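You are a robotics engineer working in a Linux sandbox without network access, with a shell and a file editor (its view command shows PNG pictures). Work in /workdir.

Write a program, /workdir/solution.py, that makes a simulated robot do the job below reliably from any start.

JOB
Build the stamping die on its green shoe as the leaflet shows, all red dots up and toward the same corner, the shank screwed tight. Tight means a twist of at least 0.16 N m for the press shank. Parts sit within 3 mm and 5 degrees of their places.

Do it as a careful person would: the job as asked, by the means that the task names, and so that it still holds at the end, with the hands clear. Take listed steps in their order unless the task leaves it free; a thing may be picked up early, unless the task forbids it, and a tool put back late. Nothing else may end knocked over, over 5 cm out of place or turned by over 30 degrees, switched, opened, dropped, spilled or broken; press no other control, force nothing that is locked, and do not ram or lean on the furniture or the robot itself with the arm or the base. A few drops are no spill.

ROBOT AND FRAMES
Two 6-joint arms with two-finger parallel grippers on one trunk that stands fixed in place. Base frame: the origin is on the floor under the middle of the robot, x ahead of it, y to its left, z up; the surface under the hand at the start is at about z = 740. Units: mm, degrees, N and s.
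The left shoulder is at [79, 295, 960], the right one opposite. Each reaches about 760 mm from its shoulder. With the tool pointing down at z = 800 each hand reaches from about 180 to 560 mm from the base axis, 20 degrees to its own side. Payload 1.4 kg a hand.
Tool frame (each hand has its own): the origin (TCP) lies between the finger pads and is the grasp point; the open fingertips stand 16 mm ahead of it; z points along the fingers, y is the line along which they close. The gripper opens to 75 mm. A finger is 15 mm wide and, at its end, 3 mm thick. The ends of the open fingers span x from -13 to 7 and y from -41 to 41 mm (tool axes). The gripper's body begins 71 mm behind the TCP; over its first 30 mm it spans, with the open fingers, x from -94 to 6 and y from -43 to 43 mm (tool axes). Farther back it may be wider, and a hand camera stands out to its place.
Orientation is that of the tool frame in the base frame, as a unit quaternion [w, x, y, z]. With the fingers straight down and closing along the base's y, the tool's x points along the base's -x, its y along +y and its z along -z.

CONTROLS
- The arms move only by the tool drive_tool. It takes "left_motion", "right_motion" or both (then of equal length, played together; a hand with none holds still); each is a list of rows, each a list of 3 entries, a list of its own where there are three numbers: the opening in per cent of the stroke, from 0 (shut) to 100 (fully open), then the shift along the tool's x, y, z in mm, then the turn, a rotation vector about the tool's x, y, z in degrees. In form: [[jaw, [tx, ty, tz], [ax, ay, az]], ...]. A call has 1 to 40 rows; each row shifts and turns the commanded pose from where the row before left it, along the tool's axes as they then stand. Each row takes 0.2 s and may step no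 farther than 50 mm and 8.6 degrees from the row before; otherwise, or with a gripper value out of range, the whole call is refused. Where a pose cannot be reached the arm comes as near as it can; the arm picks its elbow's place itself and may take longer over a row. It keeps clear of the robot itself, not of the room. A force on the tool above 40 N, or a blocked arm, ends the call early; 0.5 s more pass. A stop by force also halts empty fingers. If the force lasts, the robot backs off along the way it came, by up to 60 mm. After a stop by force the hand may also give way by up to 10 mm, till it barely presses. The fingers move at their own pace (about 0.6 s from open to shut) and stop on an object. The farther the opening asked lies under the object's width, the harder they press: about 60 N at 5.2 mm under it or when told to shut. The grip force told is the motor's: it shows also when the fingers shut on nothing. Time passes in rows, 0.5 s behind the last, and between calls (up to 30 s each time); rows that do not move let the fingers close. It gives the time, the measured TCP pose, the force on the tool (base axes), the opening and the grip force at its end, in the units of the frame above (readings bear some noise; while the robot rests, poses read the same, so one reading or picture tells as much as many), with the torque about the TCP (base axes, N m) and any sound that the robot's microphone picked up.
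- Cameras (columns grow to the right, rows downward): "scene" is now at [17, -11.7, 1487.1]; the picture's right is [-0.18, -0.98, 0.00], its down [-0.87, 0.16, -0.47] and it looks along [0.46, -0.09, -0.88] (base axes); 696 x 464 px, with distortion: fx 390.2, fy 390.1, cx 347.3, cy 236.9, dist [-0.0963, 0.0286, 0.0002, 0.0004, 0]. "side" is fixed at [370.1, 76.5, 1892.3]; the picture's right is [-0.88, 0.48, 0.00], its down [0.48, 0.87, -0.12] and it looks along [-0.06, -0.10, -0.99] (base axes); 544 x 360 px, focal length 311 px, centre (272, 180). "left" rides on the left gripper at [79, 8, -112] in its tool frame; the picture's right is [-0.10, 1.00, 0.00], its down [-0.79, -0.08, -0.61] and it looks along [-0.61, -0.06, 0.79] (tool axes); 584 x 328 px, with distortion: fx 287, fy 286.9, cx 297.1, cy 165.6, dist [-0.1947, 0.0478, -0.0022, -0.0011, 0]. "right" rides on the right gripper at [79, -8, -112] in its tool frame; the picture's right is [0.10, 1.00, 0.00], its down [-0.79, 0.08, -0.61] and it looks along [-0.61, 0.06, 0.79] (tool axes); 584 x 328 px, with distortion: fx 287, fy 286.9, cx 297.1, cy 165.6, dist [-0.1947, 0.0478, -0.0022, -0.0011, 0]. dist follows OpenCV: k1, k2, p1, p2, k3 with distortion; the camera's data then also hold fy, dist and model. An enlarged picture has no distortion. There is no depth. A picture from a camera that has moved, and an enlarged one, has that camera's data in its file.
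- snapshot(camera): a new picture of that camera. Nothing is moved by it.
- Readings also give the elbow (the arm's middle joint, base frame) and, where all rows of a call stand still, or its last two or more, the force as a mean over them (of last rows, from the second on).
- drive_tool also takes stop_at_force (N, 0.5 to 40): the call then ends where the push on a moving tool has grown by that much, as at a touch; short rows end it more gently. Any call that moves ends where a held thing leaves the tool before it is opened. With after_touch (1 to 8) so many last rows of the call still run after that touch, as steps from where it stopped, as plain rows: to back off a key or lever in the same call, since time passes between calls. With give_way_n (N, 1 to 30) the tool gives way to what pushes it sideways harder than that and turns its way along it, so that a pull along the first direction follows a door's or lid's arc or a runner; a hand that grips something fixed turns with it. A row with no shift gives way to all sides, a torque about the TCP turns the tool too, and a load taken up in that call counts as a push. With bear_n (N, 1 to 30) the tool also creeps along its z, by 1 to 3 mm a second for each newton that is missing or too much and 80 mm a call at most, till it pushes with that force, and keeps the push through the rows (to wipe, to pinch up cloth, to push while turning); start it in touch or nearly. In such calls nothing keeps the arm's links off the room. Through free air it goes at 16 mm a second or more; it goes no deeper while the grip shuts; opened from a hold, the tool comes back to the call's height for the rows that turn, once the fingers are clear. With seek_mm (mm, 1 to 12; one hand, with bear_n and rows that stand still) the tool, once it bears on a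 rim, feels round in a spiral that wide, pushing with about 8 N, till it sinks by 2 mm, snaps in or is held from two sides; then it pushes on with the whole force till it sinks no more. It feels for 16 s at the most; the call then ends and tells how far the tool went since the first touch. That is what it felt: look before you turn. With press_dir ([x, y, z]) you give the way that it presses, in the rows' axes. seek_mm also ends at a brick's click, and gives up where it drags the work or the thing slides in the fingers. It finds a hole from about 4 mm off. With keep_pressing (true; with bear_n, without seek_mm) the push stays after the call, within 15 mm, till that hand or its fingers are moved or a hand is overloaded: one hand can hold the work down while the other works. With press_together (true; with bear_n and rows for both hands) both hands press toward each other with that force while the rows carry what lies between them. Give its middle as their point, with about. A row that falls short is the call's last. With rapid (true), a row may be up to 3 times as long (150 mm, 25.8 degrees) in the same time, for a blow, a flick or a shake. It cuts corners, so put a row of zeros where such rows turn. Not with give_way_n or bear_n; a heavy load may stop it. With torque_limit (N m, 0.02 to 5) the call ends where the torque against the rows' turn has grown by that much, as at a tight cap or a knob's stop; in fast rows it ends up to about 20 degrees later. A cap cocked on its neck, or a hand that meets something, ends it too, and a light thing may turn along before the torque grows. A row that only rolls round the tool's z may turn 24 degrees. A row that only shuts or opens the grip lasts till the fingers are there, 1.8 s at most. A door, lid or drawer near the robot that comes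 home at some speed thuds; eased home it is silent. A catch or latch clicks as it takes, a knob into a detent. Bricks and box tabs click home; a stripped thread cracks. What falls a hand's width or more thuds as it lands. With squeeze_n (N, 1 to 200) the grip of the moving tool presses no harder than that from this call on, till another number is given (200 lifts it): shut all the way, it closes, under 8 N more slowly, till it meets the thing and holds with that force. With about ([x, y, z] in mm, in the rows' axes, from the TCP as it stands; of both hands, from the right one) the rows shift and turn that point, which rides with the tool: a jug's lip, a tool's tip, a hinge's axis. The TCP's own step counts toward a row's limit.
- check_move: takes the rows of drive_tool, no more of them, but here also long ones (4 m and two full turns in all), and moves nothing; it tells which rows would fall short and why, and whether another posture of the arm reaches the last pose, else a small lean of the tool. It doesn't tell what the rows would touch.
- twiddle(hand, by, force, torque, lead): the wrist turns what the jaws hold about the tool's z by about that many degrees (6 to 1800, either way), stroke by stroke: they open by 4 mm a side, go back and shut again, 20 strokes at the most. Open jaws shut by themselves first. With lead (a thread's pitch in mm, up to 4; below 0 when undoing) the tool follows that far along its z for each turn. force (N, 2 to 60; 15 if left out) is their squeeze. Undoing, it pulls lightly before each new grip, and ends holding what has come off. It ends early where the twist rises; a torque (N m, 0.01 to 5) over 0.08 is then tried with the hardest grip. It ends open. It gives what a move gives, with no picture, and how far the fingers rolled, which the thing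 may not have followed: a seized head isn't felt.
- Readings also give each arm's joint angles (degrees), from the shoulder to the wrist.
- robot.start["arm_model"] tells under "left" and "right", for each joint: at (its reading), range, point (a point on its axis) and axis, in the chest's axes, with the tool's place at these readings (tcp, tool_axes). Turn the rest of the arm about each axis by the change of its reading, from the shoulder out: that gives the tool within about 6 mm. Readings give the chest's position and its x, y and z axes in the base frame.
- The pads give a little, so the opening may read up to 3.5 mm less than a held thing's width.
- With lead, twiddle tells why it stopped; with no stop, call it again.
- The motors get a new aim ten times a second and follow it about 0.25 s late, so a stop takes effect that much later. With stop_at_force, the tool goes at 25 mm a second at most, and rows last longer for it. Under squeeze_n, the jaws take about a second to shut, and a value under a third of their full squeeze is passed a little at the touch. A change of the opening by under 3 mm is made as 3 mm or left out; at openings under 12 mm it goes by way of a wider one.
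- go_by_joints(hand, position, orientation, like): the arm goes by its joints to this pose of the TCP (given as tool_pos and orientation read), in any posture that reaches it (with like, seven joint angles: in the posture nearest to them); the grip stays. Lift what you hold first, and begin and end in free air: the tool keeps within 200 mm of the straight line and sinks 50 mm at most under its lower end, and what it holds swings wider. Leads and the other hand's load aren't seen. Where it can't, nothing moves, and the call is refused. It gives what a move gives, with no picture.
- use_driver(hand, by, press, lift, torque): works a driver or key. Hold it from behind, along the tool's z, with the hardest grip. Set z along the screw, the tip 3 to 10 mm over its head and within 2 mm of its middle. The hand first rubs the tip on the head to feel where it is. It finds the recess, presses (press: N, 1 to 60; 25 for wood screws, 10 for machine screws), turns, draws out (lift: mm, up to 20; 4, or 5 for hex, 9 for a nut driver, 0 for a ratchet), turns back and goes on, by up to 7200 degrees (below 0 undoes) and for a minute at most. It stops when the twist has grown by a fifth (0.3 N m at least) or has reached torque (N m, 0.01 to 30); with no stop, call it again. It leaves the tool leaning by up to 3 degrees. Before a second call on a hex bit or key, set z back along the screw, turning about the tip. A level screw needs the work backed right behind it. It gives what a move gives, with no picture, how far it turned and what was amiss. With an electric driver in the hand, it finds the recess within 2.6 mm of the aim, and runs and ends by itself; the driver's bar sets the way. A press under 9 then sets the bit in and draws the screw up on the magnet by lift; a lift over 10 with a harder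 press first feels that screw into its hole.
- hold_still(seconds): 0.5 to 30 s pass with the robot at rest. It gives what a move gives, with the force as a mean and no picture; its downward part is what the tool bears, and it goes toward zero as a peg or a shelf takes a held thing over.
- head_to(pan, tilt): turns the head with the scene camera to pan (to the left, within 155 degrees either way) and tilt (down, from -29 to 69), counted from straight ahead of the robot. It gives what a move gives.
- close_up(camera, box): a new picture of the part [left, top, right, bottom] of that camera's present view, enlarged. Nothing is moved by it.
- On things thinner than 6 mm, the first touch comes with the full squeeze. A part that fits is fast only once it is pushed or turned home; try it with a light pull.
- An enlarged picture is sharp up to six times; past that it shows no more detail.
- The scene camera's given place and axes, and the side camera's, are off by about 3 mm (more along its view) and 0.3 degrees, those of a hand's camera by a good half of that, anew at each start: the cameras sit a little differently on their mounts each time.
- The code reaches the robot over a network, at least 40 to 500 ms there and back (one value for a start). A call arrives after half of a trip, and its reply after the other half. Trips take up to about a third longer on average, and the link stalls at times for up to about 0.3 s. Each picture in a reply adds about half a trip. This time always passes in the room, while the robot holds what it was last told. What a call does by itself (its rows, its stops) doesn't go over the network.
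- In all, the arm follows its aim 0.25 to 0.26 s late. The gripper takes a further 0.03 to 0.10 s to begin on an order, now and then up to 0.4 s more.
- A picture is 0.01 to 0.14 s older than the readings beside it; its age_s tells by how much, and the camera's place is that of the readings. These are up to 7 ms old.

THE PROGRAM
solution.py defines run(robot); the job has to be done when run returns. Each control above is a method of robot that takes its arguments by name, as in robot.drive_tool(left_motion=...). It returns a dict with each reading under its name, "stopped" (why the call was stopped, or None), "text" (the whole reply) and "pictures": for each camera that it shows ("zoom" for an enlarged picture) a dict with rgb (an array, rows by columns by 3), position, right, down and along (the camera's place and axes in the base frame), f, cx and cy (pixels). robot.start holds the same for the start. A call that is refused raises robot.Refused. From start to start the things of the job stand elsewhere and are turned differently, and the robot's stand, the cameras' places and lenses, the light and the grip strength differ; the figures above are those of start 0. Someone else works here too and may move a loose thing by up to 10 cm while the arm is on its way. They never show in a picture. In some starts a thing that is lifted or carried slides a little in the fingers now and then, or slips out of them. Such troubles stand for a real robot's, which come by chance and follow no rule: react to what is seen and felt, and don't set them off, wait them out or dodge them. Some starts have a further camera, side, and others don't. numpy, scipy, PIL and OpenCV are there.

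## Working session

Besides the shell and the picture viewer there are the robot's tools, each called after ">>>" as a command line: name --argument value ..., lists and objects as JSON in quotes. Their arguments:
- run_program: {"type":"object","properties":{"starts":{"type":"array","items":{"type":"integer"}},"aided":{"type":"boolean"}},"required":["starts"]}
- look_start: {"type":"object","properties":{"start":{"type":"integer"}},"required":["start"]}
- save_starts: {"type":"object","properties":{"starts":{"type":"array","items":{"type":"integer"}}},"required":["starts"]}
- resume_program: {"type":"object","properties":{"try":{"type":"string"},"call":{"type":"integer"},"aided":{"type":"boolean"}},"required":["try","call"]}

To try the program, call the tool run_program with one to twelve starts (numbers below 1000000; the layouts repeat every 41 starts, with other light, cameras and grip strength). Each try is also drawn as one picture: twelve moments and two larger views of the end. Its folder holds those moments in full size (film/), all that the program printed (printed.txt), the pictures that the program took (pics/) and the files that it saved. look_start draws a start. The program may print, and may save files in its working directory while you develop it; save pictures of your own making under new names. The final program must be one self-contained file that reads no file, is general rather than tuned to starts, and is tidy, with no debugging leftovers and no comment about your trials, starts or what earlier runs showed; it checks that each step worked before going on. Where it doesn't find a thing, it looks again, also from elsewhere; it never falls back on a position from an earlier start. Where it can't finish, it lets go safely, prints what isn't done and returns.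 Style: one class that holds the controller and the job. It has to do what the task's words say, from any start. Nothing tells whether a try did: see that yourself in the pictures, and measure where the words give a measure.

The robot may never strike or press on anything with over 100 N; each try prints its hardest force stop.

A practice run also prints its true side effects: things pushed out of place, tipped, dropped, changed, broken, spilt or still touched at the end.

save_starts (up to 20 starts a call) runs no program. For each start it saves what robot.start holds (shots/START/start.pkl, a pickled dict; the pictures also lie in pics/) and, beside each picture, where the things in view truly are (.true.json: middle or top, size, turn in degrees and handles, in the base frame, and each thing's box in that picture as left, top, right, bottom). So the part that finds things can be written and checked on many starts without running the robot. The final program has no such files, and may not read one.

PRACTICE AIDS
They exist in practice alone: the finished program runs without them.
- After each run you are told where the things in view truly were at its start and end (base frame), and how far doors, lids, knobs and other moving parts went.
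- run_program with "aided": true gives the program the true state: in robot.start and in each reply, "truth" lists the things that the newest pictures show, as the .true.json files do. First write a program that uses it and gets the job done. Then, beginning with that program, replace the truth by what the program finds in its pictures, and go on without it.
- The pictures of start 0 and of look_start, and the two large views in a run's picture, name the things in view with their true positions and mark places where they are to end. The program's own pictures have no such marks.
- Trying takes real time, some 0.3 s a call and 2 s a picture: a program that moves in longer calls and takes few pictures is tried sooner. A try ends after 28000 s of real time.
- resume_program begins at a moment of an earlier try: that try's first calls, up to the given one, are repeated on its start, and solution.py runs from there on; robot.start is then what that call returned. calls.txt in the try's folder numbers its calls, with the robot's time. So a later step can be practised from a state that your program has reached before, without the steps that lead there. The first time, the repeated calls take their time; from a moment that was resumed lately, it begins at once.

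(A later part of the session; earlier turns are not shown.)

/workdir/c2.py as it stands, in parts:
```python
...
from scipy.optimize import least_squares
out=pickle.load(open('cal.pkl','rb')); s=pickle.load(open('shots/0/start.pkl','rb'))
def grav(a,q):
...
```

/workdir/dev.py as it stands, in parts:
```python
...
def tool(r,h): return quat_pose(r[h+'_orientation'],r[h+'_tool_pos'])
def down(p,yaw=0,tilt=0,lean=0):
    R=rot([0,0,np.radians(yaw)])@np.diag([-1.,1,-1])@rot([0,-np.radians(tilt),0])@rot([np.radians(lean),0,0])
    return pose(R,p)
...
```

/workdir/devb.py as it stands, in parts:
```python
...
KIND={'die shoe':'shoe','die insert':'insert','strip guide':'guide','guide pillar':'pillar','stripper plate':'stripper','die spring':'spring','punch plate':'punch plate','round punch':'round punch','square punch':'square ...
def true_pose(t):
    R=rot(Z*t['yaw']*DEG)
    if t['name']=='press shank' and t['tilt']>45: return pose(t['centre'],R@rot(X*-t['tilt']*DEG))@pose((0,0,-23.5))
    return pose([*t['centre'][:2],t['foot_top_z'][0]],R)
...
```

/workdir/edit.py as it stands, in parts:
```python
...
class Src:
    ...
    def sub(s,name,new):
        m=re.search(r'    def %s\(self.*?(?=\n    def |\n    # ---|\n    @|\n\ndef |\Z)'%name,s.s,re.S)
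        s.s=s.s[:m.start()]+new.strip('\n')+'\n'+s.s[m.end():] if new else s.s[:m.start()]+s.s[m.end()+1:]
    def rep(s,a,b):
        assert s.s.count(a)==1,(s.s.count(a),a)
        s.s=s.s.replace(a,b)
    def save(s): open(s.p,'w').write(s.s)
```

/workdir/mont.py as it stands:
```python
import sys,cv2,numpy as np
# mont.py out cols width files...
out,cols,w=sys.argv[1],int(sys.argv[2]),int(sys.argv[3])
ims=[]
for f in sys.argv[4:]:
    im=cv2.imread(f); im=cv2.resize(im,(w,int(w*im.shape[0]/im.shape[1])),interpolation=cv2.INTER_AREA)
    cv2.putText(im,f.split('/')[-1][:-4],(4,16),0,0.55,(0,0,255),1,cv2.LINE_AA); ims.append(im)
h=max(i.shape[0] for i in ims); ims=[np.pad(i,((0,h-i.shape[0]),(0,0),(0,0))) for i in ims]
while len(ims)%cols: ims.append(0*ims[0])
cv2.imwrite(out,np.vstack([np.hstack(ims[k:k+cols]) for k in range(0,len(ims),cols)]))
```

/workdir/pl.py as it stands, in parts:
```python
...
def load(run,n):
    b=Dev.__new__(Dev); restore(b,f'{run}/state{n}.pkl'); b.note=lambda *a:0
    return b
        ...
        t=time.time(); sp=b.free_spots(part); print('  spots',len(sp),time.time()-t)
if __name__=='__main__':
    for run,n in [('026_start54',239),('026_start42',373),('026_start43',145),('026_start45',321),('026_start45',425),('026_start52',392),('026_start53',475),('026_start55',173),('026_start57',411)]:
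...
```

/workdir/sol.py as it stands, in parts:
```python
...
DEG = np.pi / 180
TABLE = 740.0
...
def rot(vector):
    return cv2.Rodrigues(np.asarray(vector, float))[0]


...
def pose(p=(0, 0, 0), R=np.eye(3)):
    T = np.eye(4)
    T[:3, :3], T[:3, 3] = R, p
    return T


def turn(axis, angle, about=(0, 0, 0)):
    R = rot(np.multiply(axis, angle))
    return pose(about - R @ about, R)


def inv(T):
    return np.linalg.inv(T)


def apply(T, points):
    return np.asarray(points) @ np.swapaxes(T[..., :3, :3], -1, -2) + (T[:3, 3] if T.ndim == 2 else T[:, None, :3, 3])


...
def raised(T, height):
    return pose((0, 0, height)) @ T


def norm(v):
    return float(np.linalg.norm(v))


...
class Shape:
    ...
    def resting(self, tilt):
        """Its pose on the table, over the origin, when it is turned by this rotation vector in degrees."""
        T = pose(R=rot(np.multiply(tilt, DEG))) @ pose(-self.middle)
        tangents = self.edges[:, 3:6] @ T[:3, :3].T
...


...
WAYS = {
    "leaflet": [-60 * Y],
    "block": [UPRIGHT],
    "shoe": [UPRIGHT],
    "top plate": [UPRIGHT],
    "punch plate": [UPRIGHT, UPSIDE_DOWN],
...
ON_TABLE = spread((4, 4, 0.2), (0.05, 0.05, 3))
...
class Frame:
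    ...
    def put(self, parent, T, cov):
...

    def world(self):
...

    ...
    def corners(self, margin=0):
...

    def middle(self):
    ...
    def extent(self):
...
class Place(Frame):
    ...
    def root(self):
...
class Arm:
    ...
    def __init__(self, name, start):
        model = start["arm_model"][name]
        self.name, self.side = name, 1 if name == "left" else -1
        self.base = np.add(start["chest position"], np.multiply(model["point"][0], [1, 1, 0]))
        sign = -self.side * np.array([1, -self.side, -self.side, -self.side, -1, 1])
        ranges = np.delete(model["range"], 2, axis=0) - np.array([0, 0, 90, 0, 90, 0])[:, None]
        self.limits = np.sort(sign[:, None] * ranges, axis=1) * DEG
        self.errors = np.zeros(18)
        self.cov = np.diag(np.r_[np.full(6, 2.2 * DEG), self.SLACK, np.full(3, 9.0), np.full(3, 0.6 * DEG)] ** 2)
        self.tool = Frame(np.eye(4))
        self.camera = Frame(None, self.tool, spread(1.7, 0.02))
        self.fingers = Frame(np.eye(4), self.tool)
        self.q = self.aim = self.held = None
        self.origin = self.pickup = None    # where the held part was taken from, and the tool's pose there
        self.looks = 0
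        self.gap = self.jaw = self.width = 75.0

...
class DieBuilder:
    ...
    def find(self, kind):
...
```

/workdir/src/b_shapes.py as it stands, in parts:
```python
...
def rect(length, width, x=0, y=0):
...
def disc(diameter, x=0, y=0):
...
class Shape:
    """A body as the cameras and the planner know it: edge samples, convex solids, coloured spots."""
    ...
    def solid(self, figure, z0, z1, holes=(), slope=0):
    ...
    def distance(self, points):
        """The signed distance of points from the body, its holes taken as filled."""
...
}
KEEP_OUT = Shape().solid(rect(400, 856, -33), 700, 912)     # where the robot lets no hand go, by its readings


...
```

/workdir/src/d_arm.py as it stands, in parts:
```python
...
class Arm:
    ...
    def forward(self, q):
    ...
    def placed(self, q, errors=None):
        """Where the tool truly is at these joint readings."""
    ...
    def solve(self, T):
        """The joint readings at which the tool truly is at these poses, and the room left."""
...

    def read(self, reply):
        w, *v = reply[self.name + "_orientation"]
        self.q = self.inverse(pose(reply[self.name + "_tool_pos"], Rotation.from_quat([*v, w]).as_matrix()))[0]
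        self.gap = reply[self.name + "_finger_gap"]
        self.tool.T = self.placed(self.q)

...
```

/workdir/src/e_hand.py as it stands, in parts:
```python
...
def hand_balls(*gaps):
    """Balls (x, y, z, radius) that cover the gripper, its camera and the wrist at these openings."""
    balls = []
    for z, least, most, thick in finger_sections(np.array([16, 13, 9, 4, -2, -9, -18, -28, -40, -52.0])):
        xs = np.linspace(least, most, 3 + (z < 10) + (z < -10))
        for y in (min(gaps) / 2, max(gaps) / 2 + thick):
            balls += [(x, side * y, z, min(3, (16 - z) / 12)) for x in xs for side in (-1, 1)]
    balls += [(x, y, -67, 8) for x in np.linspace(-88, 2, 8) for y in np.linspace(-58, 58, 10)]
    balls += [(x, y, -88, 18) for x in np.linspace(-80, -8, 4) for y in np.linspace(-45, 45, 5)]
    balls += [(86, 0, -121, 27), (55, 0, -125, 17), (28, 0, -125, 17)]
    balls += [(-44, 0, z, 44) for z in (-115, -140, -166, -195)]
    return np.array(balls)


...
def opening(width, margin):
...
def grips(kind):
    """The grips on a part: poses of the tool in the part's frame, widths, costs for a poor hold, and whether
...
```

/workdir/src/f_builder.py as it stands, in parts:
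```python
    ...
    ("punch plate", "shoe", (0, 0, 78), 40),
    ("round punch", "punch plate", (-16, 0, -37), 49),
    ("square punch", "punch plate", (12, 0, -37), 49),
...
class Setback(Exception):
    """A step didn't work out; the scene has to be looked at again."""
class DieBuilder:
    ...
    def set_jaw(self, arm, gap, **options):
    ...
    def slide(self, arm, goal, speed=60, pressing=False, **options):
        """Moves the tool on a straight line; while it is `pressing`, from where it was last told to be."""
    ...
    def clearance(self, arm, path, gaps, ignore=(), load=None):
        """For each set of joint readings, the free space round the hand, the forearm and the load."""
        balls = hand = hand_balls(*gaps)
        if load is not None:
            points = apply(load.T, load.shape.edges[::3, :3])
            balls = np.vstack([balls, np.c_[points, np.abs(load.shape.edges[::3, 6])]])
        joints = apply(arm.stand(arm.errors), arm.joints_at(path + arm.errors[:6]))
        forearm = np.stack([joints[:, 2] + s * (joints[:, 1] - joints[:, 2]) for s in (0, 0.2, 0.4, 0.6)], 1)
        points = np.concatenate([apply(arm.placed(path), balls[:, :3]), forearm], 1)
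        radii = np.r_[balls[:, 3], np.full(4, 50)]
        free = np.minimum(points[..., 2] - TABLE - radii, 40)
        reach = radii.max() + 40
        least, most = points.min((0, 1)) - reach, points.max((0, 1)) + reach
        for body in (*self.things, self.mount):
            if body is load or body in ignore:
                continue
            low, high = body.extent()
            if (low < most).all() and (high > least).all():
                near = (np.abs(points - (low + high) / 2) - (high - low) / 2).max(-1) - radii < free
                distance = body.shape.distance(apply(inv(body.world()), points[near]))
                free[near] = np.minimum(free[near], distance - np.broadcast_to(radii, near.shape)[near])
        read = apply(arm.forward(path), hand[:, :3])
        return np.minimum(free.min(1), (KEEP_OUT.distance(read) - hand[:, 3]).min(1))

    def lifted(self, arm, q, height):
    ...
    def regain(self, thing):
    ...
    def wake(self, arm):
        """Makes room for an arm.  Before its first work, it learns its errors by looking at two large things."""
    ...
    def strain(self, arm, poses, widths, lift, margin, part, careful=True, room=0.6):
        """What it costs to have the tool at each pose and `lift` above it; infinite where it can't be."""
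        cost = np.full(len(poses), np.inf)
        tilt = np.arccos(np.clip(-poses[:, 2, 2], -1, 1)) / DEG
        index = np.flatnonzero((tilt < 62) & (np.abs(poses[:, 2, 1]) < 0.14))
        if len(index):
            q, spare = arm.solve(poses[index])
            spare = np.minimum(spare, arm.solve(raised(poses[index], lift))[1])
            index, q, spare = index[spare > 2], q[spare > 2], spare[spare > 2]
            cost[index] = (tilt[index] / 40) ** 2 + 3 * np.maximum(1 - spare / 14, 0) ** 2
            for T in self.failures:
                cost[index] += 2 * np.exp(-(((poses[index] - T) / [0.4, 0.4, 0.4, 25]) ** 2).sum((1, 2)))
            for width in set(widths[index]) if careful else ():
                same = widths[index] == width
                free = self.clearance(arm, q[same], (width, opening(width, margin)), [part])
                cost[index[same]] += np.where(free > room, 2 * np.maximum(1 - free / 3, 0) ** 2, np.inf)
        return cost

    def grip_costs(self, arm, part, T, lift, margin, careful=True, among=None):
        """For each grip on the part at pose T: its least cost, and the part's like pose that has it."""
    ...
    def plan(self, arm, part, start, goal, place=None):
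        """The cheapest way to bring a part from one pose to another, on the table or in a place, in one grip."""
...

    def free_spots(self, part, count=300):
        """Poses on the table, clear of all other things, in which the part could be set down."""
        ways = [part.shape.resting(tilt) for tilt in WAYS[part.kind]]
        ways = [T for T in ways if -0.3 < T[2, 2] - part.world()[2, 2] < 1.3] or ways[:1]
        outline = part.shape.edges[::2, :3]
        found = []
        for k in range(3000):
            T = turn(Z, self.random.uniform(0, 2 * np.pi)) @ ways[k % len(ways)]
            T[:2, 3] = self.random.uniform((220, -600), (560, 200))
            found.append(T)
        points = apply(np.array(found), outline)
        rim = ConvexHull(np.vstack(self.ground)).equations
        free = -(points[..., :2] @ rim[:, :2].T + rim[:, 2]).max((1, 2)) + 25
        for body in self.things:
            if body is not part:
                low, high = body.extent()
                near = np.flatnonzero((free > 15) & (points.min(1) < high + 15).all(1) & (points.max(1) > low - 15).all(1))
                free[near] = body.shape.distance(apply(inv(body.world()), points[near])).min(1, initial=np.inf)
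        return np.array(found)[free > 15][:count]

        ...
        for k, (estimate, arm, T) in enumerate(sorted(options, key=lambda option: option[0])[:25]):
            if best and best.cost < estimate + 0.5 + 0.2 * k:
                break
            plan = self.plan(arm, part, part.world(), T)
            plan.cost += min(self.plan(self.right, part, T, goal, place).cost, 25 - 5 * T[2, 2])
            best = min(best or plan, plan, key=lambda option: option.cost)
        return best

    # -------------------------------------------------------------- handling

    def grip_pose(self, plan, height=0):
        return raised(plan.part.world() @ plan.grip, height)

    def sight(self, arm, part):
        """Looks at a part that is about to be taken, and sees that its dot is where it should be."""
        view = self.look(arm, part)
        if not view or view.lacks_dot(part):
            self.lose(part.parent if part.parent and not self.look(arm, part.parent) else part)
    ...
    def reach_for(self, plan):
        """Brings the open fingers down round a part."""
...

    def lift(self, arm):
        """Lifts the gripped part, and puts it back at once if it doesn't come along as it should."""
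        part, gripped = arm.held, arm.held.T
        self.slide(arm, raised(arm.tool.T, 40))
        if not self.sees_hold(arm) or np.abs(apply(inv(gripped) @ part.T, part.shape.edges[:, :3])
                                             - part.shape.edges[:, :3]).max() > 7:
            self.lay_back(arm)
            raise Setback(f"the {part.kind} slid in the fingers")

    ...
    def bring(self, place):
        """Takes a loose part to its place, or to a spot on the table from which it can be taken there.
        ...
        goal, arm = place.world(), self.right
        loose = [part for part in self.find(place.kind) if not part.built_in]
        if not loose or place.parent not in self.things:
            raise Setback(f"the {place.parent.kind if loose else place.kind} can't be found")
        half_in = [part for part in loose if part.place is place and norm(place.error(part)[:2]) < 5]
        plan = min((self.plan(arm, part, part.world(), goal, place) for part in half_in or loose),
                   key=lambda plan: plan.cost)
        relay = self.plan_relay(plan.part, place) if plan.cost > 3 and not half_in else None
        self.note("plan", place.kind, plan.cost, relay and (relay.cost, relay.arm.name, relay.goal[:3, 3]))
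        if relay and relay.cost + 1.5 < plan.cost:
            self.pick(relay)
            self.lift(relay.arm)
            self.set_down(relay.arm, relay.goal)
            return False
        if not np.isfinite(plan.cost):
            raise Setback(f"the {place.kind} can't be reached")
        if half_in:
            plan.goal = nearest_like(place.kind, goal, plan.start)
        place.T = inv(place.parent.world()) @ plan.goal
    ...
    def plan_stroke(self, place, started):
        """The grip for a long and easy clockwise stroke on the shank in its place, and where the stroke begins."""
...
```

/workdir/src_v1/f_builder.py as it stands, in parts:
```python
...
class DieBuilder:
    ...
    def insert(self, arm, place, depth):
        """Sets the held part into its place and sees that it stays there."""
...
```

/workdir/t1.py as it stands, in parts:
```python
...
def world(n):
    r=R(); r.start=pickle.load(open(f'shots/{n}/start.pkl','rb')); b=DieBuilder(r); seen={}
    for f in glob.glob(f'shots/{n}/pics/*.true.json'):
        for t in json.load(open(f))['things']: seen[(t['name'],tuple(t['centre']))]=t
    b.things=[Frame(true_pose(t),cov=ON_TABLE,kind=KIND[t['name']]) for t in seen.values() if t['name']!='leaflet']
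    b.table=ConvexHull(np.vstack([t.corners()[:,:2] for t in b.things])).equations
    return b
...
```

```bash
cd /workdir && cat > /tmp/a.py <<'EE'
from pl import *
import glob
seen={}
for d in sorted(glob.glob('runs/0[12]*')):
    fs=sorted(glob.glob(d+'/state*.pkl'),key=lambda f:int(f.split('state')[1][:-4]))
    if len(fs)<2: continue
    try: b=load(d[5:],fs[1].split('state')[1][:-4])
    except Exception as e: continue
    l=b.find('leaflet')
    print(d,[(x.middle().round(),np.degrees(np.arctan2(x.T[1,0],x.T[0,0])).round(),x.corners()[[1,3]].round()) for x in l].__repr__().replace('array','').replace('\n','').replace('  ',' '),b.reply['chest position'])
EE
OMP_NUM_THREADS=1 PYTHONPATH=. python /tmp/a.py; grep -h -A3 "top plate" runs/026_start57/log.txt | grep -m12 -A1 hold | cut -c1-200
```

```text
 584.0   hold 152 top plate 0.84 [0.65 -0.26 -0.23 | -0.06 -0.00 -0.08]
 588.4    . l 14 miss [0.65 -0.07 1.99 | -0.29 -0.35 -0.11] F [0.2, -0.1, -3.4] Tz 0.03 gap 55.90 51.80 
 588.4   hold 153 top plate 0.90 [0.10 -0.03 0.02 | 0.01 -0.06 -0.00]
 590.1    . l 1 miss [-0.30 -0.08 -1.10 | 0.06 0.09 0.28] F [-1.8, 1.5, -4.1] Tz -0.01 gap 55.90 51.90 
--
 621.0   hold 158 top plate 0.74 [0.51 -0.11 -0.19 | 0.16 0.29 -0.09]
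 630.9    . r 40 miss [-1.77 -3.52 7.44 | -1.14 -0.11 0.29] F [3.9, 0.3, -2.8] Tz -0.01 gap 55.90 52.40 
--
 631.9   hold 159 top plate 0.78 [-0.19 -0.01 0.10 | -0.27 -0.24 -0.01]
 633.7    . r 1 miss [-0.25 0.35 2.08 | -0.07 -0.21 0.17] F [-2.4, 0.3, -4.3] Tz 0.01 gap 55.90 52.10 
 633.7   hold 160 top plate 0.76 [0.22 0.03 -0.18 | 0.16 0.25 -0.06]
 633.7   look 160 shoe [0.73 0.73 0.  ] f 291 rel [2.27 0.04 -0.10 | -0.01 -0.05 -0.31] 
--
 636.2   hold 161 top plate 0.77 [-0.08 -0.04 0.05 | -0.16 -0.04 0.02]
 636.2   look 161 shoe [0.92 0.92 0.  ] f 292 rel [-1.59 3.31 1.18 | 0.65 0.34 0.16] 
--
 638.2   hold 162 top plate 0.79 [-0.09 0.07 -0.02 | -0.09 -0.09 -0.02]
 638.2   look 162 shoe [0.92 0.92 0.  ] f 292 rel [0.87 0.11 -0.27 | -0.01 -0.08 -0.07] 
--
 640.3   hold 163 top plate 0.81 [-0.05 -0.00 0.08 | 0.04 -0.08 0.04]
 640.3   look 163 shoe [0.9 0.9 0. ] f 290 rel [-1.44 -1.55 0.63 | -0.13 0.63 -1.62] 
--
 642.3   hold 164 top plate 0.81 [-0.00 -0.03 0.10 | -0.04 0.18 -0.04]
 642.3   look 164 shoe [0.78 0.78 0.  ] f 290 rel [-1.13 -1.46 -1.71 | -0.20 -0.40 0.67] 
--
 652.4   hold 165 top plate 0.78 [0.19 -0.06 -0.36 | 0.09 -0.46 -0.07]
 652.4   look 165 shoe [0.75 0.75 0.  ] f 291 rel [0.41 3.35 -1.82 | -0.18 -0.37 0.62] 
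--
 654.9   hold 166 top plate 0.84 [-0.51 0.06 0.23 | -0.06 -2.01 0.06]
 654.9   look 166 shoe [0.75 0.75 0.  ] f 291 rel [0.99 -4.13 0.12 | -0.53 -0.05 0.10] 
--
 657.1   hold 167 top plate 0.82 [-0.05 -0.11 -0.03 | 0.37 -0.23 0.09]
 657.1   look 167 shoe [0.93 0.93 0.  ] f 286 rel [-0.03 3.09 0.45 | 0.84 -0.31 0.31] Traceback (most recent call last):
  File "/tmp/a.py", line 1, in <module>
    from pl import *
  File "/workdir/pl.py", line 2, in <module>
    from devb import *
  File "/workdir/devb.py", line 3, in <module>
    import sol
  File "/workdir/sol.py", line 12, in <module>
    import cv2
ModuleNotFoundError: No module named 'cv2'
```

```bash
cd /workdir && echo $PYTHONPATH; cp /tmp/a.py tmp_a.py; OMP_NUM_THREADS=1 python tmp_a.py
```

```text
runs/019_start10 [(([744., -99., 868.]), np.float64(2.0), ([[ 676., -312., 740.],    [ 660., 107., 740.]]))] [0.0, -0.1, 960.2]
runs/019_start18 [(([ 748., -178., 868.]), np.float64(-6.0), ([[ 651., -379., 740.],    [ 693.,  39., 740.]]))] [-0.1, -0.1, 960.2]
runs/019_start3 [(([ 660., -255., 868.]), np.float64(1.0), ([[ 587., -466., 740.],    [ 582., -46., 740.]]))] [0.0, 0.1, 960.1]
runs/019_start54 [(([660., -36., 868.]), np.float64(-0.0), ([[ 583., -245., 740.],    [ 585., 175., 740.]]))] [0.2, -0.1, 960.0]
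runs/020_start10 [(([744., -99., 868.]), np.float64(2.0), ([[ 676., -312., 740.],    [ 660., 107., 740.]]))] [-0.2, 0.0, 960.2]
runs/021_start10 [(([744., -99., 868.]), np.float64(2.0), ([[ 676., -312., 740.],    [ 660., 107., 740.]]))] [-0.1, -0.1, 960.2]
runs/025_start18 [(([ 748., -178., 868.]), np.float64(-6.0), ([[ 651., -379., 740.],    [ 693.,  39., 740.]]))] [-0.1, -0.1, 960.2]
runs/026_start42 [(([776.,  0., 868.]), np.float64(-11.0), ([[ 663., -192., 740.],    [ 739., 221., 740.]]))] [0.1, 0.2, 959.9]
runs/026_start43 [(([ 651., -168., 868.]), np.float64(1.0), ([[ 579., -380., 740.],    [ 571.,  40., 740.]]))] [-0.1, -0.1, 959.9]
runs/026_start45 [(([ 796., -281., 868.]), np.float64(-6.0), ([[ 700., -483., 740.],    [ 740., -65., 740.]]))] [-0.1, -0.1, 959.9]
runs/026_start52 [(([ 830., -135., 868.]), np.float64(-6.0), ([[ 733., -336., 740.],    [ 776.,  82., 740.]]))] [0.1, -0.1, 960.0]
runs/026_start53 [(([765., -55., 868.]), np.float64(-1.0), ([[ 685., -264., 740.],    [ 693., 156., 740.]]))] [-0.0, -0.2, 960.1]
runs/026_start54 [(([660., -35., 868.]), np.float64(-0.0), ([[ 583., -245., 740.],    [ 585., 175., 740.]]))] [0.2, -0.1, 960.0]
runs/026_start55 [(([ 641., -195., 868.]), np.float64(-11.0), ([[ 527., -387., 740.],    [ 605.,  25., 740.]]))] [-0.2, 0.2, 960.0]
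runs/026_start57 [(([795., -59., 868.]), np.float64(2.0), ([[ 725., -271., 740.],    [ 712., 148., 740.]]))] [0.1, -0.1, 960.0]
```

```bash
cd /workdir && cat edit.py && cat > /tmp/e.py <<'EE'
import sys; sys.path.insert(0,'/workdir')
from edit import Src
s=Src('src/e_hand.py')
s.rep('''    balls += [(x, y, -67, 8) for x in np.linspace(-88, 2, 8) for y in np.linspace(-58, 58, 10)]
    balls += [(x, y, -88, 18) for x in np.linspace(-80, -8, 4) for y in np.linspace(-45, 45, 5)]
    balls += [(86, 0, -121, 27), (55, 0, -125, 17), (28, 0, -125, 17)]
    balls += [(-44, 0, z, 44) for z in (-115, -140, -166, -195)]
''','''    balls += [(x, side * (max(gaps) / 2 + 20), -64, 5) for x in np.linspace(-54, 2, 5) for side in (-1, 1)]
    balls += [(x, y, -67, 4.5) for x in np.linspace(-90, 2, 8) for y in np.linspace(-38, 38, 7)]
    balls += [(x, y, z, 12) for x in np.linspace(-83, -5, 4) for y in (-31, 0, 31) for z in (-84, -112)]
    balls += [(86, 0, -121, 20), (55, 0, -122, 14), (28, 0, -118, 14)]
    balls += [(-44, 0, z, 38) for z in (-140, -166, -195)]
''')
s.save()
s=Src('src/b_shapes.py')
s.rep('''KEEP_OUT = Shape().solid(rect(400, 856, -33), 700, 912)     # where the robot lets no hand go, by its readings
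''','''# The robot's mount and shoulders, where it lets no hand go.
KEEP_OUT = Shape().solid(rect(400, 856, -36), 788, 858)
for shoulder in (-300, 300):
    KEEP_OUT.solid(disc(100, 60, shoulder), 858, 915).solid(disc(130, 60, shoulder), 915, 1050)
''')
s.save()
s=Src('src/f_builder.py')
s.rep("for body in (*self.things, self.mount):","for body in self.things:")
s.rep('''        read = apply(arm.forward(path), hand[:, :3])
        return np.minimum(free.min(1), (KEEP_OUT.distance(read) - hand[:, 3]).min(1))
''','''        return np.minimum(free.min(1), arm.off_body(path, balls))
''')
s.rep("        balls = hand = hand_balls(*gaps)","        balls = hand_balls(*gaps)")
s.rep("index = np.flatnonzero((tilt < 62) & (np.abs(poses[:, 2, 1]) < 0.14))","index = np.flatnonzero((tilt < 70) & (np.abs(poses[:, 2, 1]) < 0.4))")
s.rep('''            spare = np.minimum(spare, arm.solve(raised(poses[index], lift))[1])
            index, q, spare = index[spare > 2], q[spare > 2], spare[spare > 2]
''','''            above, left = arm.solve(raised(poses[index], lift))
            spare = np.minimum(spare, left)
            index, q, above, spare = (column[spare > 2] for column in (index, q, above, spare))
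''')
s.rep('''                free = self.clearance(arm, q[same], (width, opening(width, margin)), [part])
''','''                gaps = (width, opening(width, margin))
                free = np.minimum(self.clearance(arm, q[same], gaps, [part]), arm.off_body(above[same], hand_balls(*gaps)))
''')
s.save()
s=Src('src/d_arm.py')
s.rep('''    def read(self, reply):''','''    def off_body(self, path, balls):
        """How far these balls on the tool stay from the robot's body, in truth and by the readings."""
        free = np.full(len(path), 40.0)
        for poses in (self.placed(path), self.forward(path)):
            near = poses[:, 0, 3] < 380
            free[near] = np.minimum(free[near], (KEEP_OUT.distance(apply(poses[near], balls[:, :3])) - balls[:, 3]).min(1))
        return free

    def read(self, reply):''')
s.save()
EE
python /tmp/e.py && python build.py && OMP_NUM_THREADS=1 python pl.py
```

```text
import re
class Src:
    def __init__(s,p): s.p=p; s.s=open(p).read()
    def sub(s,name,new):
        m=re.search(r'    def %s\(self.*?(?=\n    def |\n    # ---|\n    @|\n\ndef |\Z)'%name,s.s,re.S)
        s.s=s.s[:m.start()]+new.strip('\n')+'\n'+s.s[m.end():] if new else s.s[:m.start()]+s.s[m.end()+1:]
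    def rep(s,a,b):
        assert s.s.count(a)==1,(s.s.count(a),a)
        s.s=s.s.replace(a,b)
    def save(s): open(s.p,'w').write(s.s)
1786 lines
== 026_start54 239 spring
spring [ 183.08 -253.26  756.  ] z axis [ 0. -0.  1.] x [ 1.  0. -0.]
  right grips 222 reach 94 0.0 clear 18 0.3 errs [-0.8 -0.1  0.1  2.4  0.4 -1.6] [16.  2.  0.]
  left grips 222 reach 90 0.6 clear 0 inf errs [-0.2 -0.3 -1.2 -0.3  1.5  1.4] [-2. -3. -5.]
  goal reach 114 0.0 clear 106 0.0
  spots 300 0.28850364685058594
== 026_start42 373 top plate
top plate [575.3   51.12 749.03] z axis [ 0. -0.  1.] x [-0.35 -0.94 -0.  ]
  right grips 155 reach 29 1.3 clear 0 inf errs [-0.3  1.3  0.7  0.2  0.6 -1. ] [3. 4. 5.]
  left grips 155 reach 0 inf clear 0 inf errs [-0.2 -1.3 -0.6 -1.1  1.4  2.1] [-13.  -2.  -9.]
  goal reach 48 1.5 clear 17 1.5
  spots 300 0.690237283706665
== 026_start43 145 stripper
stripper [225.86 122.54 744.  ] z axis [0. 0. 1.] x [ 0.07 -1.    0.  ]
  right grips 504 reach 91 0.0 clear 2 1.4 errs [-0.2  0.5  0.4 -1.   0.8  1.2] [-1. -3.  3.]
  left grips 504 reach 195 0.0 clear 19 0.0 errs [0. 0. 0. 0. 0. 0.] [0. 0. 0.]
  goal reach 93 0.0 clear 7 0.0
  spots 197 0.6953444480895996
== 026_start45 321 square punch
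square punch [ 703.49 -578.64  769.49] z axis [0. 0. 1.] x [ 0.99 -0.1  -0.  ]
  right grips 444 reach 8 2.9 clear 8 3.0 errs [-0.6  1.2 -0.  -3.8  1.   3.3] [-17.  -2.   0.]
  left grips 444 reach 0 inf clear 0 inf errs [0. 0. 0. 0. 0. 0.] [0. 0. 0.]
  goal reach 148 0.0 clear 28 0.0
  spots 300 0.401381254196167
== 026_start45 425 shank
shank [ 561.07 -391.75  753.67] z axis [ 0.81 -0.59 -0.05] x [ 0.59  0.81 -0.  ]
  right grips 222 reach 30 0.2 clear 0 inf errs [-0.6  1.3 -0.2 -3.7  0.9  3.4] [-18.  -2.   1.]
  left grips 222 reach 0 inf clear 0 inf errs [0. 0. 0. 0. 0. 0.] [0. 0. 0.]
  goal reach 114 0.0 clear 96 0.0
  spots 300 0.35594701766967773
== 026_start52 392 top plate
top plate [608.99  62.33 749.11] z axis [-0. -0.  1.] x [-0.34 -0.94 -0.  ]
  right grips 155 reach 19 1.7 clear 1 4.3 errs [-0.1  0.8  0.8  2.2  1.1 -1.8] [11.  3.  1.]
  left grips 155 reach 0 inf clear 0 inf errs [ 0.   1.  -1.   0.9  0.8 -0.8] [-1.  4.  5.]
  goal reach 64 0.6 clear 24 0.6
  spots 300 0.6559109687805176
== 026_start53 475 shank
shank [ 599.51 -539.85  753.72] z axis [ 0.12 -0.99 -0.05] x [ 0.99  0.12 -0.  ]
  right grips 222 reach 48 0.8 clear 10 0.9 errs [-0.2  1.  -0.3 -1.2  1.6  0.8] [-9. -1.  1.]
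  left grips 222 reach 0 inf clear 0 inf errs [0.2 0.1 1.3 1.8 0.5 0.4] [6. 2. 0.]
  goal reach 114 0.0 clear 96 0.0
  spots 300 0.3329648971557617
== 026_start55 173 stripper
stripper [296.45 -78.49 744.51] z axis [-0.  0.  1.] x [1. 0. 0.]
  right grips 504 reach 177 0.0 clear 18 0.0 errs [ 0.7  0.3  0.1  3.3 -3.2 -0.7] [13.  0. -1.]
  left grips 504 reach 181 0.0 clear 18 0.0 errs [0. 0. 0. 0. 0. 0.] [0. 0. 0.]
  goal reach 96 0.0 clear 7 0.0
  spots 300 0.7202880382537842
== 026_start57 411 shank
shank [ 679.13 -325.66  753.75] z axis [ 0.35 -0.93 -0.05] x [0.94 0.35 0.  ]
  right grips 222 reach 36 1.2 clear 10 1.2 errs [ 0.3  0.8  0.6  0.6 -2.1 -1.6] [6. 5. 2.]
  left grips 222 reach 0 inf clear 0 inf errs [-1.   0.8 -0.3  3.2  0.6  3.1] [15. -0.  2.]
  goal reach 114 0.0 clear 96 0.0
  spots 300 0.33648180961608887
```

```bash
cd /workdir && cat > /tmp/e.py <<'EE'
import sys; sys.path.insert(0,'/workdir')
from edit import Src
s=Src('src/f_builder.py')
s.sub('free_spots','''
    def standing_room(self, part, poses):
        """For each pose of a part, how far it would be from other things and from the rim of the known table."""
        points = apply(poses, part.shape.edges[::2, :3])
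        rim = ConvexHull(np.vstack(self.ground)).equations
        free = np.minimum(25 - (points[..., :2] @ rim[:, :2].T + rim[:, 2]).max((1, 2)), 30)
        for body in self.things:
            low, high = body.extent()
            near = (free > 0) & (points.min(1) < high + 30).all(1) & (points.max(1) > low - 30).all(1)
            if body is not part and near.any():
                free[near] = np.minimum(free[near], body.distance(points[near]).min(1))
        return free

    def free_spots(self, part, count=300):
        """Poses on the table, clear of all other things, in which the part could be set down."""
        ways = [part.shape.resting(tilt) for tilt in WAYS[part.kind]]
        ways = [T for T in ways if -0.3 < T[2, 2] - part.world()[2, 2] < 1.3] or ways[:1]
        draws = self.random.uniform((220, -600, 0), (560, 200, 2 * np.pi), (3000, 3))
        poses = np.array([pose((x, y, 0), rot(Z * yaw)) @ ways[k % len(ways)] for k, (x, y, yaw) in enumerate(draws)])
        return poses[self.standing_room(part, poses) > 15][:count]
''')
s.rep('''    # -------------------------------------------------------------- handling
''','''    def plan_drag(self, part):
        """The cheapest short drag over the table to where a part can be gripped properly, if there is one."""
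        T, costs = part.world(), grips(part.kind)[2]
        ways = np.repeat([rot(Z * k * 30 * DEG) @ X for k in range(12)], 3, 0) * np.tile([40, 75, 110], 12)[:, None]
        sweeps = np.array([pose(s * way) @ T for way in ways for s in np.linspace(0.2, 1, 5)])
        ways = ways[self.standing_room(part, sweeps).reshape(len(ways), -1).min(1) > 8]
        onward = [min((costs + self.grip_costs(arm, part, pose(way) @ T, 50, 5)[0]).min() for arm in self.arms)
                  + norm(way) / 100 for way in ways]
        poses, awkward = rough_grips(part)
        widths, options = np.full(len(poses), 75), []
        for arm in self.arms:
            picking = awkward + self.strain(arm, poses, widths, 50, 0, None, room=1.5)
            index = np.argsort(picking)[:60]
            for k in np.argsort(onward)[:8]:
                total = onward[k] + picking[index] + sum(self.strain(arm, pose(s * ways[k]) @ poses[index], widths[index],
                                                                     50, 0, part) for s in (0.33, 0.67, 1)) / 3
                options.append(SimpleNamespace(cost=total.min(), arm=arm, part=part, width=75.0, start=T, way=ways[k],
                                               grip=inv(T) @ poses[index[np.argmin(total)]]))
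        return min(options, key=lambda option: option.cost, default=None)

    # -------------------------------------------------------------- handling
''')
s.rep('''    def lift(self, arm):''','''    def drag(self, plan):
        """Takes a part in a light grip, as it happens to lie, and draws it over the table."""
        arm, part = plan.arm, plan.part
        self.wake(arm)
        self.reach_for(plan)
        self.set_jaw(arm, 0, squeeze_n=20)
        arm.width = arm.gap
        self.slide(arm, pose(plan.way + 2 * Z) @ arm.tool.T, stop_at_force=25)
        self.set_jaw(arm, 75, squeeze_n=200)
        part.T, part.cov = pose(plan.way) @ part.T, 4 * ON_TABLE
        self.slide(arm, raised(arm.tool.T, 35))
        self.sight(arm, part)

    def lift(self, arm):''')
s.rep('''        self.note("plan", place.kind, plan.cost, relay and (relay.cost, relay.arm.name, relay.goal[:3, 3]))
        if relay and relay.cost + 1.5 < plan.cost:
''','''        least = min(plan.cost, relay.cost + 1.5 if relay else np.inf)
        drag = self.plan_drag(plan.part) if least > 7 and plan.part.parent is None else None
        self.note("plan", place.kind, plan.cost, relay and (relay.cost, relay.arm.name, relay.goal[:3, 3]), drag and (drag.cost, drag.arm.name, drag.way))
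        if drag and drag.cost + 4 < least and not 20 < least < 40:
            self.drag(drag)
            return False
        if least < plan.cost:
''')
s.save()
s=Src('src/e_hand.py')
s.s+='''

def rough_grips(part):
    """Poses of the tool, askew and off the middle too, in which the fingers would shut on a part that lies on the
    table, and a cost for how askew and off they are."""
    T, shape = part.world(), part.shape
    top = part.extent()[1][2]
    level = np.flatnonzero(np.abs(T[2, :3]) < 0.5)
    short, long = level[np.argsort(shape.sizes[level])]
    tips = np.array([(x, side * y, 16) for side in (-1, 1) for y in (40.5, shape.sizes[short] / 2) for x in (-5, 7)])
    poses, costs = [], []
    for yaw, roll, tilt in itertools.product(range(0, 360, 10), (-10, 0, 10), range(-30, 61, 10)):
        R = T[:3, long] * [1, 1, 0]
        R = rot(Z * (np.arctan2(R[1], R[0]) + yaw * DEG)) @ rot(X * roll * DEG) @ rot(Y * (180 - tilt) * DEG)
        drops = (tips @ R[2]).reshape(2, 2, 2).min(2)
        for height in {TABLE + 2.5, max(TABLE + 2.5, top - 16)}:
            z = height - drops.min()
            if z + drops[:, 1].max() < top - 3:
                for along in np.arange(-50, 51, 25):
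                    if abs(along) < max(shape.sizes[long] / 2 - 20, 1):
                        middle = part.middle() + along * T[:3, long] - 10 * R[:, 2]
                        poses.append(pose((*middle[:2], z), R))
                        costs.append(abs(roll) / 15 + abs(along) / 80 + abs(np.sin(2 * yaw * DEG)))
    return np.array(poses), np.array(costs)
'''
s.save()
EE
python /tmp/e.py && python build.py && cat > sim.py <<'EE'
import sys,time,json,glob
from devb import *
LEAF={10:(744,-99,2),18:(748,-178,-6),3:(660,-255,1),13:(660,-36,0),1:(776,0,-11),2:(651,-168,1),4:(796,-281,-6),11:(830,-135,-6),12:(765,-55,-1),14:(641,-195,-11),16:(795,-59,2),7:(700,-156,4),0:(671,-254,1)}
class R: Refused=KeyError
START=pickle.load(open('shots/0/start.pkl','rb'))
class Sim(DieBuilder):
    def __init__(b,n,seed):
        r=R(); r.start=START; super().__init__(r); seen={}; rng=np.random.default_rng([n,seed]); b.out=[]
        for f in sorted(glob.glob(f'shots/{n}/pics/*.true.json')):
            for t in json.load(open(f))['things']: seen[(t['name'],tuple(t['centre']))]=t
        L=[t for t in seen.values() if t['name']!='leaflet']
        for t in L:
            k=KIND[t['name']]
            if k in('pillar','round punch'): continue
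            f=[m for m in b.missing if m.kind==k][0]; f.T=true_pose(t)
            if k=='shank': f.T=pose((*t['centre'][:2],0),rot(Z*rng.uniform(0,7)))@f.shape.resting(WAYS[k][0])
            b.regain(f)
        for f in [m for m in b.missing if m.kind=='block']: f.T=pose((543,-574,740),rot(Z*-92*DEG)); b.regain(f)
        for f in [m for m in b.missing if m.kind=='rest']: f.T=pose((380,-560,740)); b.regain(f)
        lf=b.missing[0]; x,y,a=LEAF.get(n,(790,-150,0)); lf.T=pose((x,y,0),rot(Z*a*DEG))@lf.shape.resting(WAYS['leaflet'][0]); b.regain(lf)
        b.ground=[np.array([(120,-760),(120,400),(800,400),(800,-760)])]
        if seed:
            for f in b.things:
                if f.parent is None and f.kind not in('leaflet','block','rest'):
                    for _ in range(60):
                        c=f.middle(); d=rng.uniform(-45,45,3)*[1,1,0]*(0.5 if f.kind=='shoe' else 1)
                        T=pose(d)@turn(Z,rng.uniform(0,7) if f.kind in('shoe','insert','guide','spring','shank','square punch') else rng.normal(0,0.3)+np.pi*rng.integers(2),c)@f.T
                        p=c+d
                        if b.standing_room(f,T[None])[0]>24 and apply(T,f.shape.edges[:,:3])[:,0].min()>160 and min(norm(p[:2]-a.base[:2]) for a in b.arms)<705: f.T=T; break
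        b.ground=[t.corners()[:,:2] for t in b.things if t.kind!='leaflet']
        for a in b.arms: a.errors=np.r_[rng.normal(0,[.7,1,.8,2.2,1.5,2])*DEG,np.zeros(6),rng.normal(0,[10,3,5]),np.zeros(3)]
    def note(b,*w): b.last=w
    def pick(b,plan): b.p=plan
    def lift(b,arm): pass
    approach=enter=lambda *a:0
    def tilt(b,T): return np.degrees(np.arccos(-(T@b.p.grip)[2,2]))
    def set_down(b,arm,goal):
        b.out[-1]+=f'{arm.name[0].upper()}{b.p.cost:.0f}>'; p=b.p.part; p.T,p.parent,p.seat,p.place=goal,None,None,None
    def drag(b,plan): b.out[-1]+=f'D{plan.cost:.0f}>'; plan.part.T=pose(plan.way)@plan.part.T
    def push_home(b,arm,place):
        p=b.p.part; root=place.root(); p.place=place; p.put(root,inv(root.T)@place.world(),ON_TABLE); place.taken=True; p.built_in=root is b.shoe
        b.out[-1]+=f'{b.p.cost:.1f}'+(f'/{b.tilt(b.p.goal):.0f}' if b.tilt(b.p.goal)>25 else '')
    def run(b):
        for place in b.places[:-1]+[b.stand]:
            b.out.append('')
            try:
                if not any(b.bring(place) for _ in range(5)): raise Setback()
            except Setback:
                p=[p for p in b.find(place.kind) if not p.built_in][0]
                g=np.isfinite(b.grip_costs(b.right,p,place.world(),place.depth+15,3)[0]).sum()
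                b.out[-1]+=f'FAIL[{place.kind} {p.middle()[:2].round()} goal {g}]'
                b.p=SimpleNamespace(part=p,cost=99,grip=pose(R=rot(Y*np.pi)),goal=np.eye(4)); b.push_home(0,place)
        p=b.plan_stroke(b.places[-1],False); b.out.append(f'| {p.cost:.1f}/{p.sweep/DEG:.0f}'+(' FAIL' if p.cost>99 else ''))
        if p.cost<99:
            b.p=p; b.places[-1].T=inv(b.places[-1].parent.world())@p.goal; b.out.append('('); b.push_home(0,b.places[-1])
            t=b.places[-2]; pl=b.places[-1].parent; p=b.plan(b.right,pl,pl.world(),t.world(),t); b.out.append(f') {p.cost:.1f}'+(' FAIL' if p.cost>99 else ''))
        return ' '.join(b.out)
def one(a):
    t=time.time()
    try: b=Sim(*a); r=b.run()
    except Exception: r=traceback.format_exc()[-400:]
    return f'{a[0]}.{a[1]} {r} {time.time()-t:.0f}s'
if __name__=='__main__':
    import multiprocessing as mp
    for r in mp.Pool(2).imap(one,[(n,int(s)) for s in sys.argv[1:] for n in range(20)]): print(r,flush=True)
EE
time OMP_NUM_THREADS=1 python sim.py 0
```

```text
1848 lines
0.0 0.8 0.6 0.6 0.3 0.3 2.3 0.3 0.3 L1>0.6 1.3 0.7 2.3 3.4/45 | 1.4/180 (1.4 ) 0.3 13s
1.0 R1>0.9 1.1 1.2 0.3 0.9 R3>1.7 1.4/30 5.4/52 L3>2.1 1.4 1.6 D3>3.2/45 R4>3.4/45 | 2.5/135 (2.5 ) 0.7 18s
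2.0 0.7 0.5 0.5 0.3 0.3 D6>R3>1.3 0.3 0.3 L1>0.6 1.3 3.5/38 0.4 R4>3.1/52 | 1.4/180 (1.4 ) 0.3 22s
3.0 0.7 0.6 0.7 0.3 0.3 1.3 0.3 2.1/38 0.6 1.3 0.7 L1>0.4 R4>3.1/52 | 1.4/180 (1.4 ) 0.3 8s
4.0 0.7 0.6 0.6 0.3 0.6 1.3 0.3 0.3 0.6 2.0 R6>0.7 2.9/45 R4>3.3/60 | 1.4/180 (1.4 ) 0.3 8s
5.0 0.7 0.5 0.6 0.9 1.4/30 1.3 0.3 0.3 0.6 3.0/30 0.7 3.3/45 3.1/52 | 1.4/180 (1.4 ) 0.3 17s
6.0 0.7 0.5 0.9 0.3 0.3 1.3 0.3 0.9 1.8 1.3 0.7 0.6 4.4/52 | 1.4/180 (1.4 ) 0.3 8s
7.0 0.7 0.6 R1>0.5 0.3 0.3 2.5 0.3 0.3 0.9 1.3 0.7 2.9/45 R4>3.4/45 | 1.4/180 (1.4 ) 0.3 18s
8.0 0.8 0.6 0.6 0.3 0.3 1.3 0.3 0.3 L1>0.6 1.3 1.1 L1>0.4 R4>3.5/52 | 1.4/180 (1.4 ) 0.3 13s
9.0 0.7 0.5 0.6 0.3 0.3 1.7 0.3 0.3 L1>0.6 1.3 0.9 L3>0.4 3.5/52 | 1.4/180 (1.4 ) 0.3 14s
10.0 0.7 0.6 0.6 0.3 0.3 2.0 0.3 0.3 2.5 1.3 0.7 L1>0.4 3.3/60 | 1.4/180 (1.4 ) 0.3 13s
11.0 1.1 0.5 1.7/30 0.6 1.2 2.5 0.4 0.3 L1>0.6 3.0/30 0.9 D4>2.9/45 R7>3.1/52 | 1.4/180 (1.4 ) 0.4 11s
12.0 0.7 0.6 1.1 0.3 0.3 L2>1.3 0.3 2.2/38 L1>0.6 1.3 0.7 L4>0.6 R6>3.3/60 | 1.4/180 (1.4 ) 0.3 11s
13.0 0.7 0.6 0.6 0.3 0.3 L2>1.3 0.3 0.9 L2>1.2 1.3 3.6/38 L1>0.6 4.7/60 | 1.4/180 (1.4 ) 0.3 13s
14.0 0.7 0.6 R1>0.6 0.3 0.3 1.4 1.4 0.3 L1>0.6 1.3 R4>0.7 L2>0.4 3.1/52 | 1.4/180 (1.4 ) 0.3 18s
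15.0 0.7 0.6 0.6 0.4 0.9 1.3 0.3 0.3 0.6 2.4 2.3 2.9/45 R4>3.1/52 | 1.4/180 (1.4 ) 0.3 11s
16.0 0.9 0.6 3.6/30 0.5 0.3 3.0 0.9 0.7 L2>1.0 2.0 1.7 L1>0.8 D4>4.4/52 | 2.7/120 (2.7 ) 1.0 11s
17.0 0.7 0.5 0.5 0.3 0.3 R3>1.3 0.3 0.4 0.7 1.3 0.9 4.2/45 D3>4.4/52 | 1.4/180 (1.4 ) 0.4 13s
18.0 L1>0.7 0.5 0.5 0.3 0.3 L2>1.3 0.3 0.3 R1>0.6 1.3 1.6 R1>0.4 3.5/60 | 1.4/180 (1.4 ) 0.3 16s
19.0 0.7 L1>0.5 L2>0.5 1.1 1.4/30 R2>1.3 0.3 0.4 L1>0.6 3.0/30 2.5/30 3.9/52 3.1/52 | 1.4/180 (1.4 ) 0.3 19s
real	2m21.963s
user	4m28.577s
sys	0m3.540s
```

```bash
cd /workdir; (OMP_NUM_THREADS=1 python sim.py 1 2 3 4 > sim1.txt 2>&1 &) ; python lg.py runs/026_start53 160 200 150
```

```text
 160.8 . r 8 miss [-0.5 0.3 -0.0 | 0.5 0.2 0.2] F [-2.3, 0.7, 0.5] Tz 0.0 gap 28.30 0.10 
 160.8 look 44 pillar [0.83 0.79 0.51] f 269 rel [0.48 -0.35 0.69 | -0.15 -0.02 -0.05] 
 162.1 . r 1 miss [0.2 -0.1 -0.0 | 0.1 -0.1 0.1] F [3.1, 0.5, 1.8] Tz -0.0 gap 15.00 60.20 
 164.0 . r 7 miss [-0.3 0.4 -1.9 | -0.1 0.3 0.1] F [-1.2, 0.7, -2.7] Tz -0.0 gap 15.00 59.90 
 164.0 hold 45 pillar 0.87 [-0.13 -0.02 -0.05 | 0.15 0.52 -0.00]
 171.3 . r 32 miss [0.4 -3.9 0.4 | -0.2 -0.1 -0.1] F [0.6, 0.4, -1.1] Tz 0.0 gap 15.00 60.00 
 171.3 hold 46 pillar 0.75 [-0.22 0.02 -0.12 | -0.03 -0.17 0.00]
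 172.6 . r 3 miss [1.7 1.4 -0.6 | -0.4 -0.1 -0.1] F [-1.3, -0.7, -0.9] Tz -0.0 gap 15.00 60.00 
 172.6 hold 47 pillar 0.65 [0.23 0.32 0.07 | -0.12 0.27 0.00]
 172.6 look 47 shoe [0.77 0.77 0.67] f 332 rel [0.89 1.66 -0.70 | 0.71 -0.21 -0.04] 
 174.2 . r 3 miss [0.3 1.1 0.1 | -0.1 -0.2 0.1] F [-0.6, -1.0, -1.6] Tz -0.0 gap 15.00 59.50 
 174.2 hold 48 pillar 0.69 [-14.06 0.56 4.55 | -0.02 -4.84 0.01]
 174.2 look 48 shoe [0.79 0.79 0.54] f 462 rel [0.06 0.37 0.11 | -0.11 0.14 -0.18] 
 174.2 error [4.3 -12.8 16.8 | -4.7 -1.2 -0.1]
 176.0 . r 3 miss [-0.8 0.1 -0.6 | -0.1 0.2 -0.2] F [2.0, 0.9, -2.4] Tz 0.0 gap 15.00 60.50 
 176.0 hold 49 pillar 0.73 [-0.39 0.37 -0.25 | -0.17 -0.32 -0.01]
 176.0 look 49 shoe [0.8 0.8 0.56] f 525 rel [-0.97 -1.20 -0.65 | -0.08 -0.09 0.18] 
 176.0 error [-1.2 1.0 20.0 | -0.4 0.1 -0.0]
 177.1 . r 1 miss [-0.4 -0.5 -0.4 | 0.0 0.0 -0.1] F [0.1, 0.6, -1.3] Tz -0.0 gap 15.00 59.70 
 177.1 hold 50 pillar 0.70 [0.14 0.08 0.06 | -0.04 0.09 -0.00]
 177.1 look 50 shoe [0.8 0.8 0.57] f 522 rel [-0.14 -0.71 0.11 | 0.07 -0.10 0.01] 
 177.1 error [-0.9 0.0 20.6 | 0.0 0.0 -0.1]
 179.0 . r 5 miss [-0.2 0.4 0.6 | 0.1 -0.1 -0.1] F [-0.1, -0.3, -1.2] Tz 0.0 gap 15.00 60.00 
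 180.4 . r 6 miss [-0.3 -0.1 15.2 | 0.1 0.2 -0.1] F [-0.8, -1.1, 0.0] Tz 0.0 gap 15.00 60.40 stopped in row 4 (right hand): the force on the tool chan
 180.4 hold 51 pillar 0.71 [0.63 -0.39 0.46 | 0.18 0.32 0.01]
 180.4 look 51 shoe [0.8 0.8 0.51] f 522 rel [0.82 1.72 0.65 | 0.18 0.08 -0.22] 
 180.4 error [0.2 -1.0 12.4 | 0.4 0.2 -0.3]
 181.9 . r 5 miss [0.2 -2.3 15.4 | 0.3 -0.1 0.0] F [-0.2, -0.9, -1.7] Tz -0.0 gap 15.00 59.60 stopped in row 3 (right hand): the force on the tool cha
 181.9 hold 52 pillar 0.72 [2.45 -0.16 -0.52 | 0.06 0.82 0.00]
 181.9 look 52 shoe [0.8 0.8 0.59] f 521 rel [-0.33 -1.49 -0.30 | -0.13 -0.12 0.18] 
 181.9 error [-1.7 1.6 12.7 | 1.1 0.4 0.2]
 189.3 . r 32 miss [0.8 2.5 0.3 | 0.3 -0.4 -0.2] F [2.5, 0.2, 0.4] Tz 0.0 gap 15.00 60.10 
 190.6 . r 5 miss [-1.1 3.4 15.4 | 1.3 0.1 0.1] F [1.2, -0.1, 1.9] Tz -0.0 gap 15.00 60.30 stopped in row 4 (right hand): the force on the tool change
 190.6 hold 53 pillar 0.75 [-0.05 -0.09 -0.13 | 0.01 -0.08 0.00]
 190.6 look 53 shoe [0.8 0.8 0.58] f 515 rel [0.55 1.52 0.47 | -0.01 0.15 -0.15] 
 190.6 error [-0.2 4.1 12.9 | 1.4 -0.0 -0.0]
 197.9 . r 32 miss [0.8 -0.7 -0.0 | -0.2 0.1 -0.2] F [1.8, 0.6, 4.4] Tz -0.1 gap 15.00 59.90 
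 199.1 . r 5 miss [-0.4 2.3 16.1 | 1.4 0.1 -0.1] F [-0.8, -0.6, -0.2] Tz 0.0 gap 15.00 60.40 stopped in row 3 (right hand): the force on the tool chan
 199.1 hold 54 pillar 0.66 [-0.51 -0.09 -0.20 | 0.04 -0.23 0.00]
 199.1 look 54 shoe [0.81 0.81 0.53] f 519 rel [0.11 0.01 -0.01 | 0.00 0.04 -0.01] 
 199.1 error [-0.5 3.8 13.1 | 1.2 0.1 -0.1]
```

```bash
cd /workdir && python mont.py v/m.jpg 3 620 runs/026_start53/look0{47,48,49,50,51,54}.jpg
```

```text
(no output)
```

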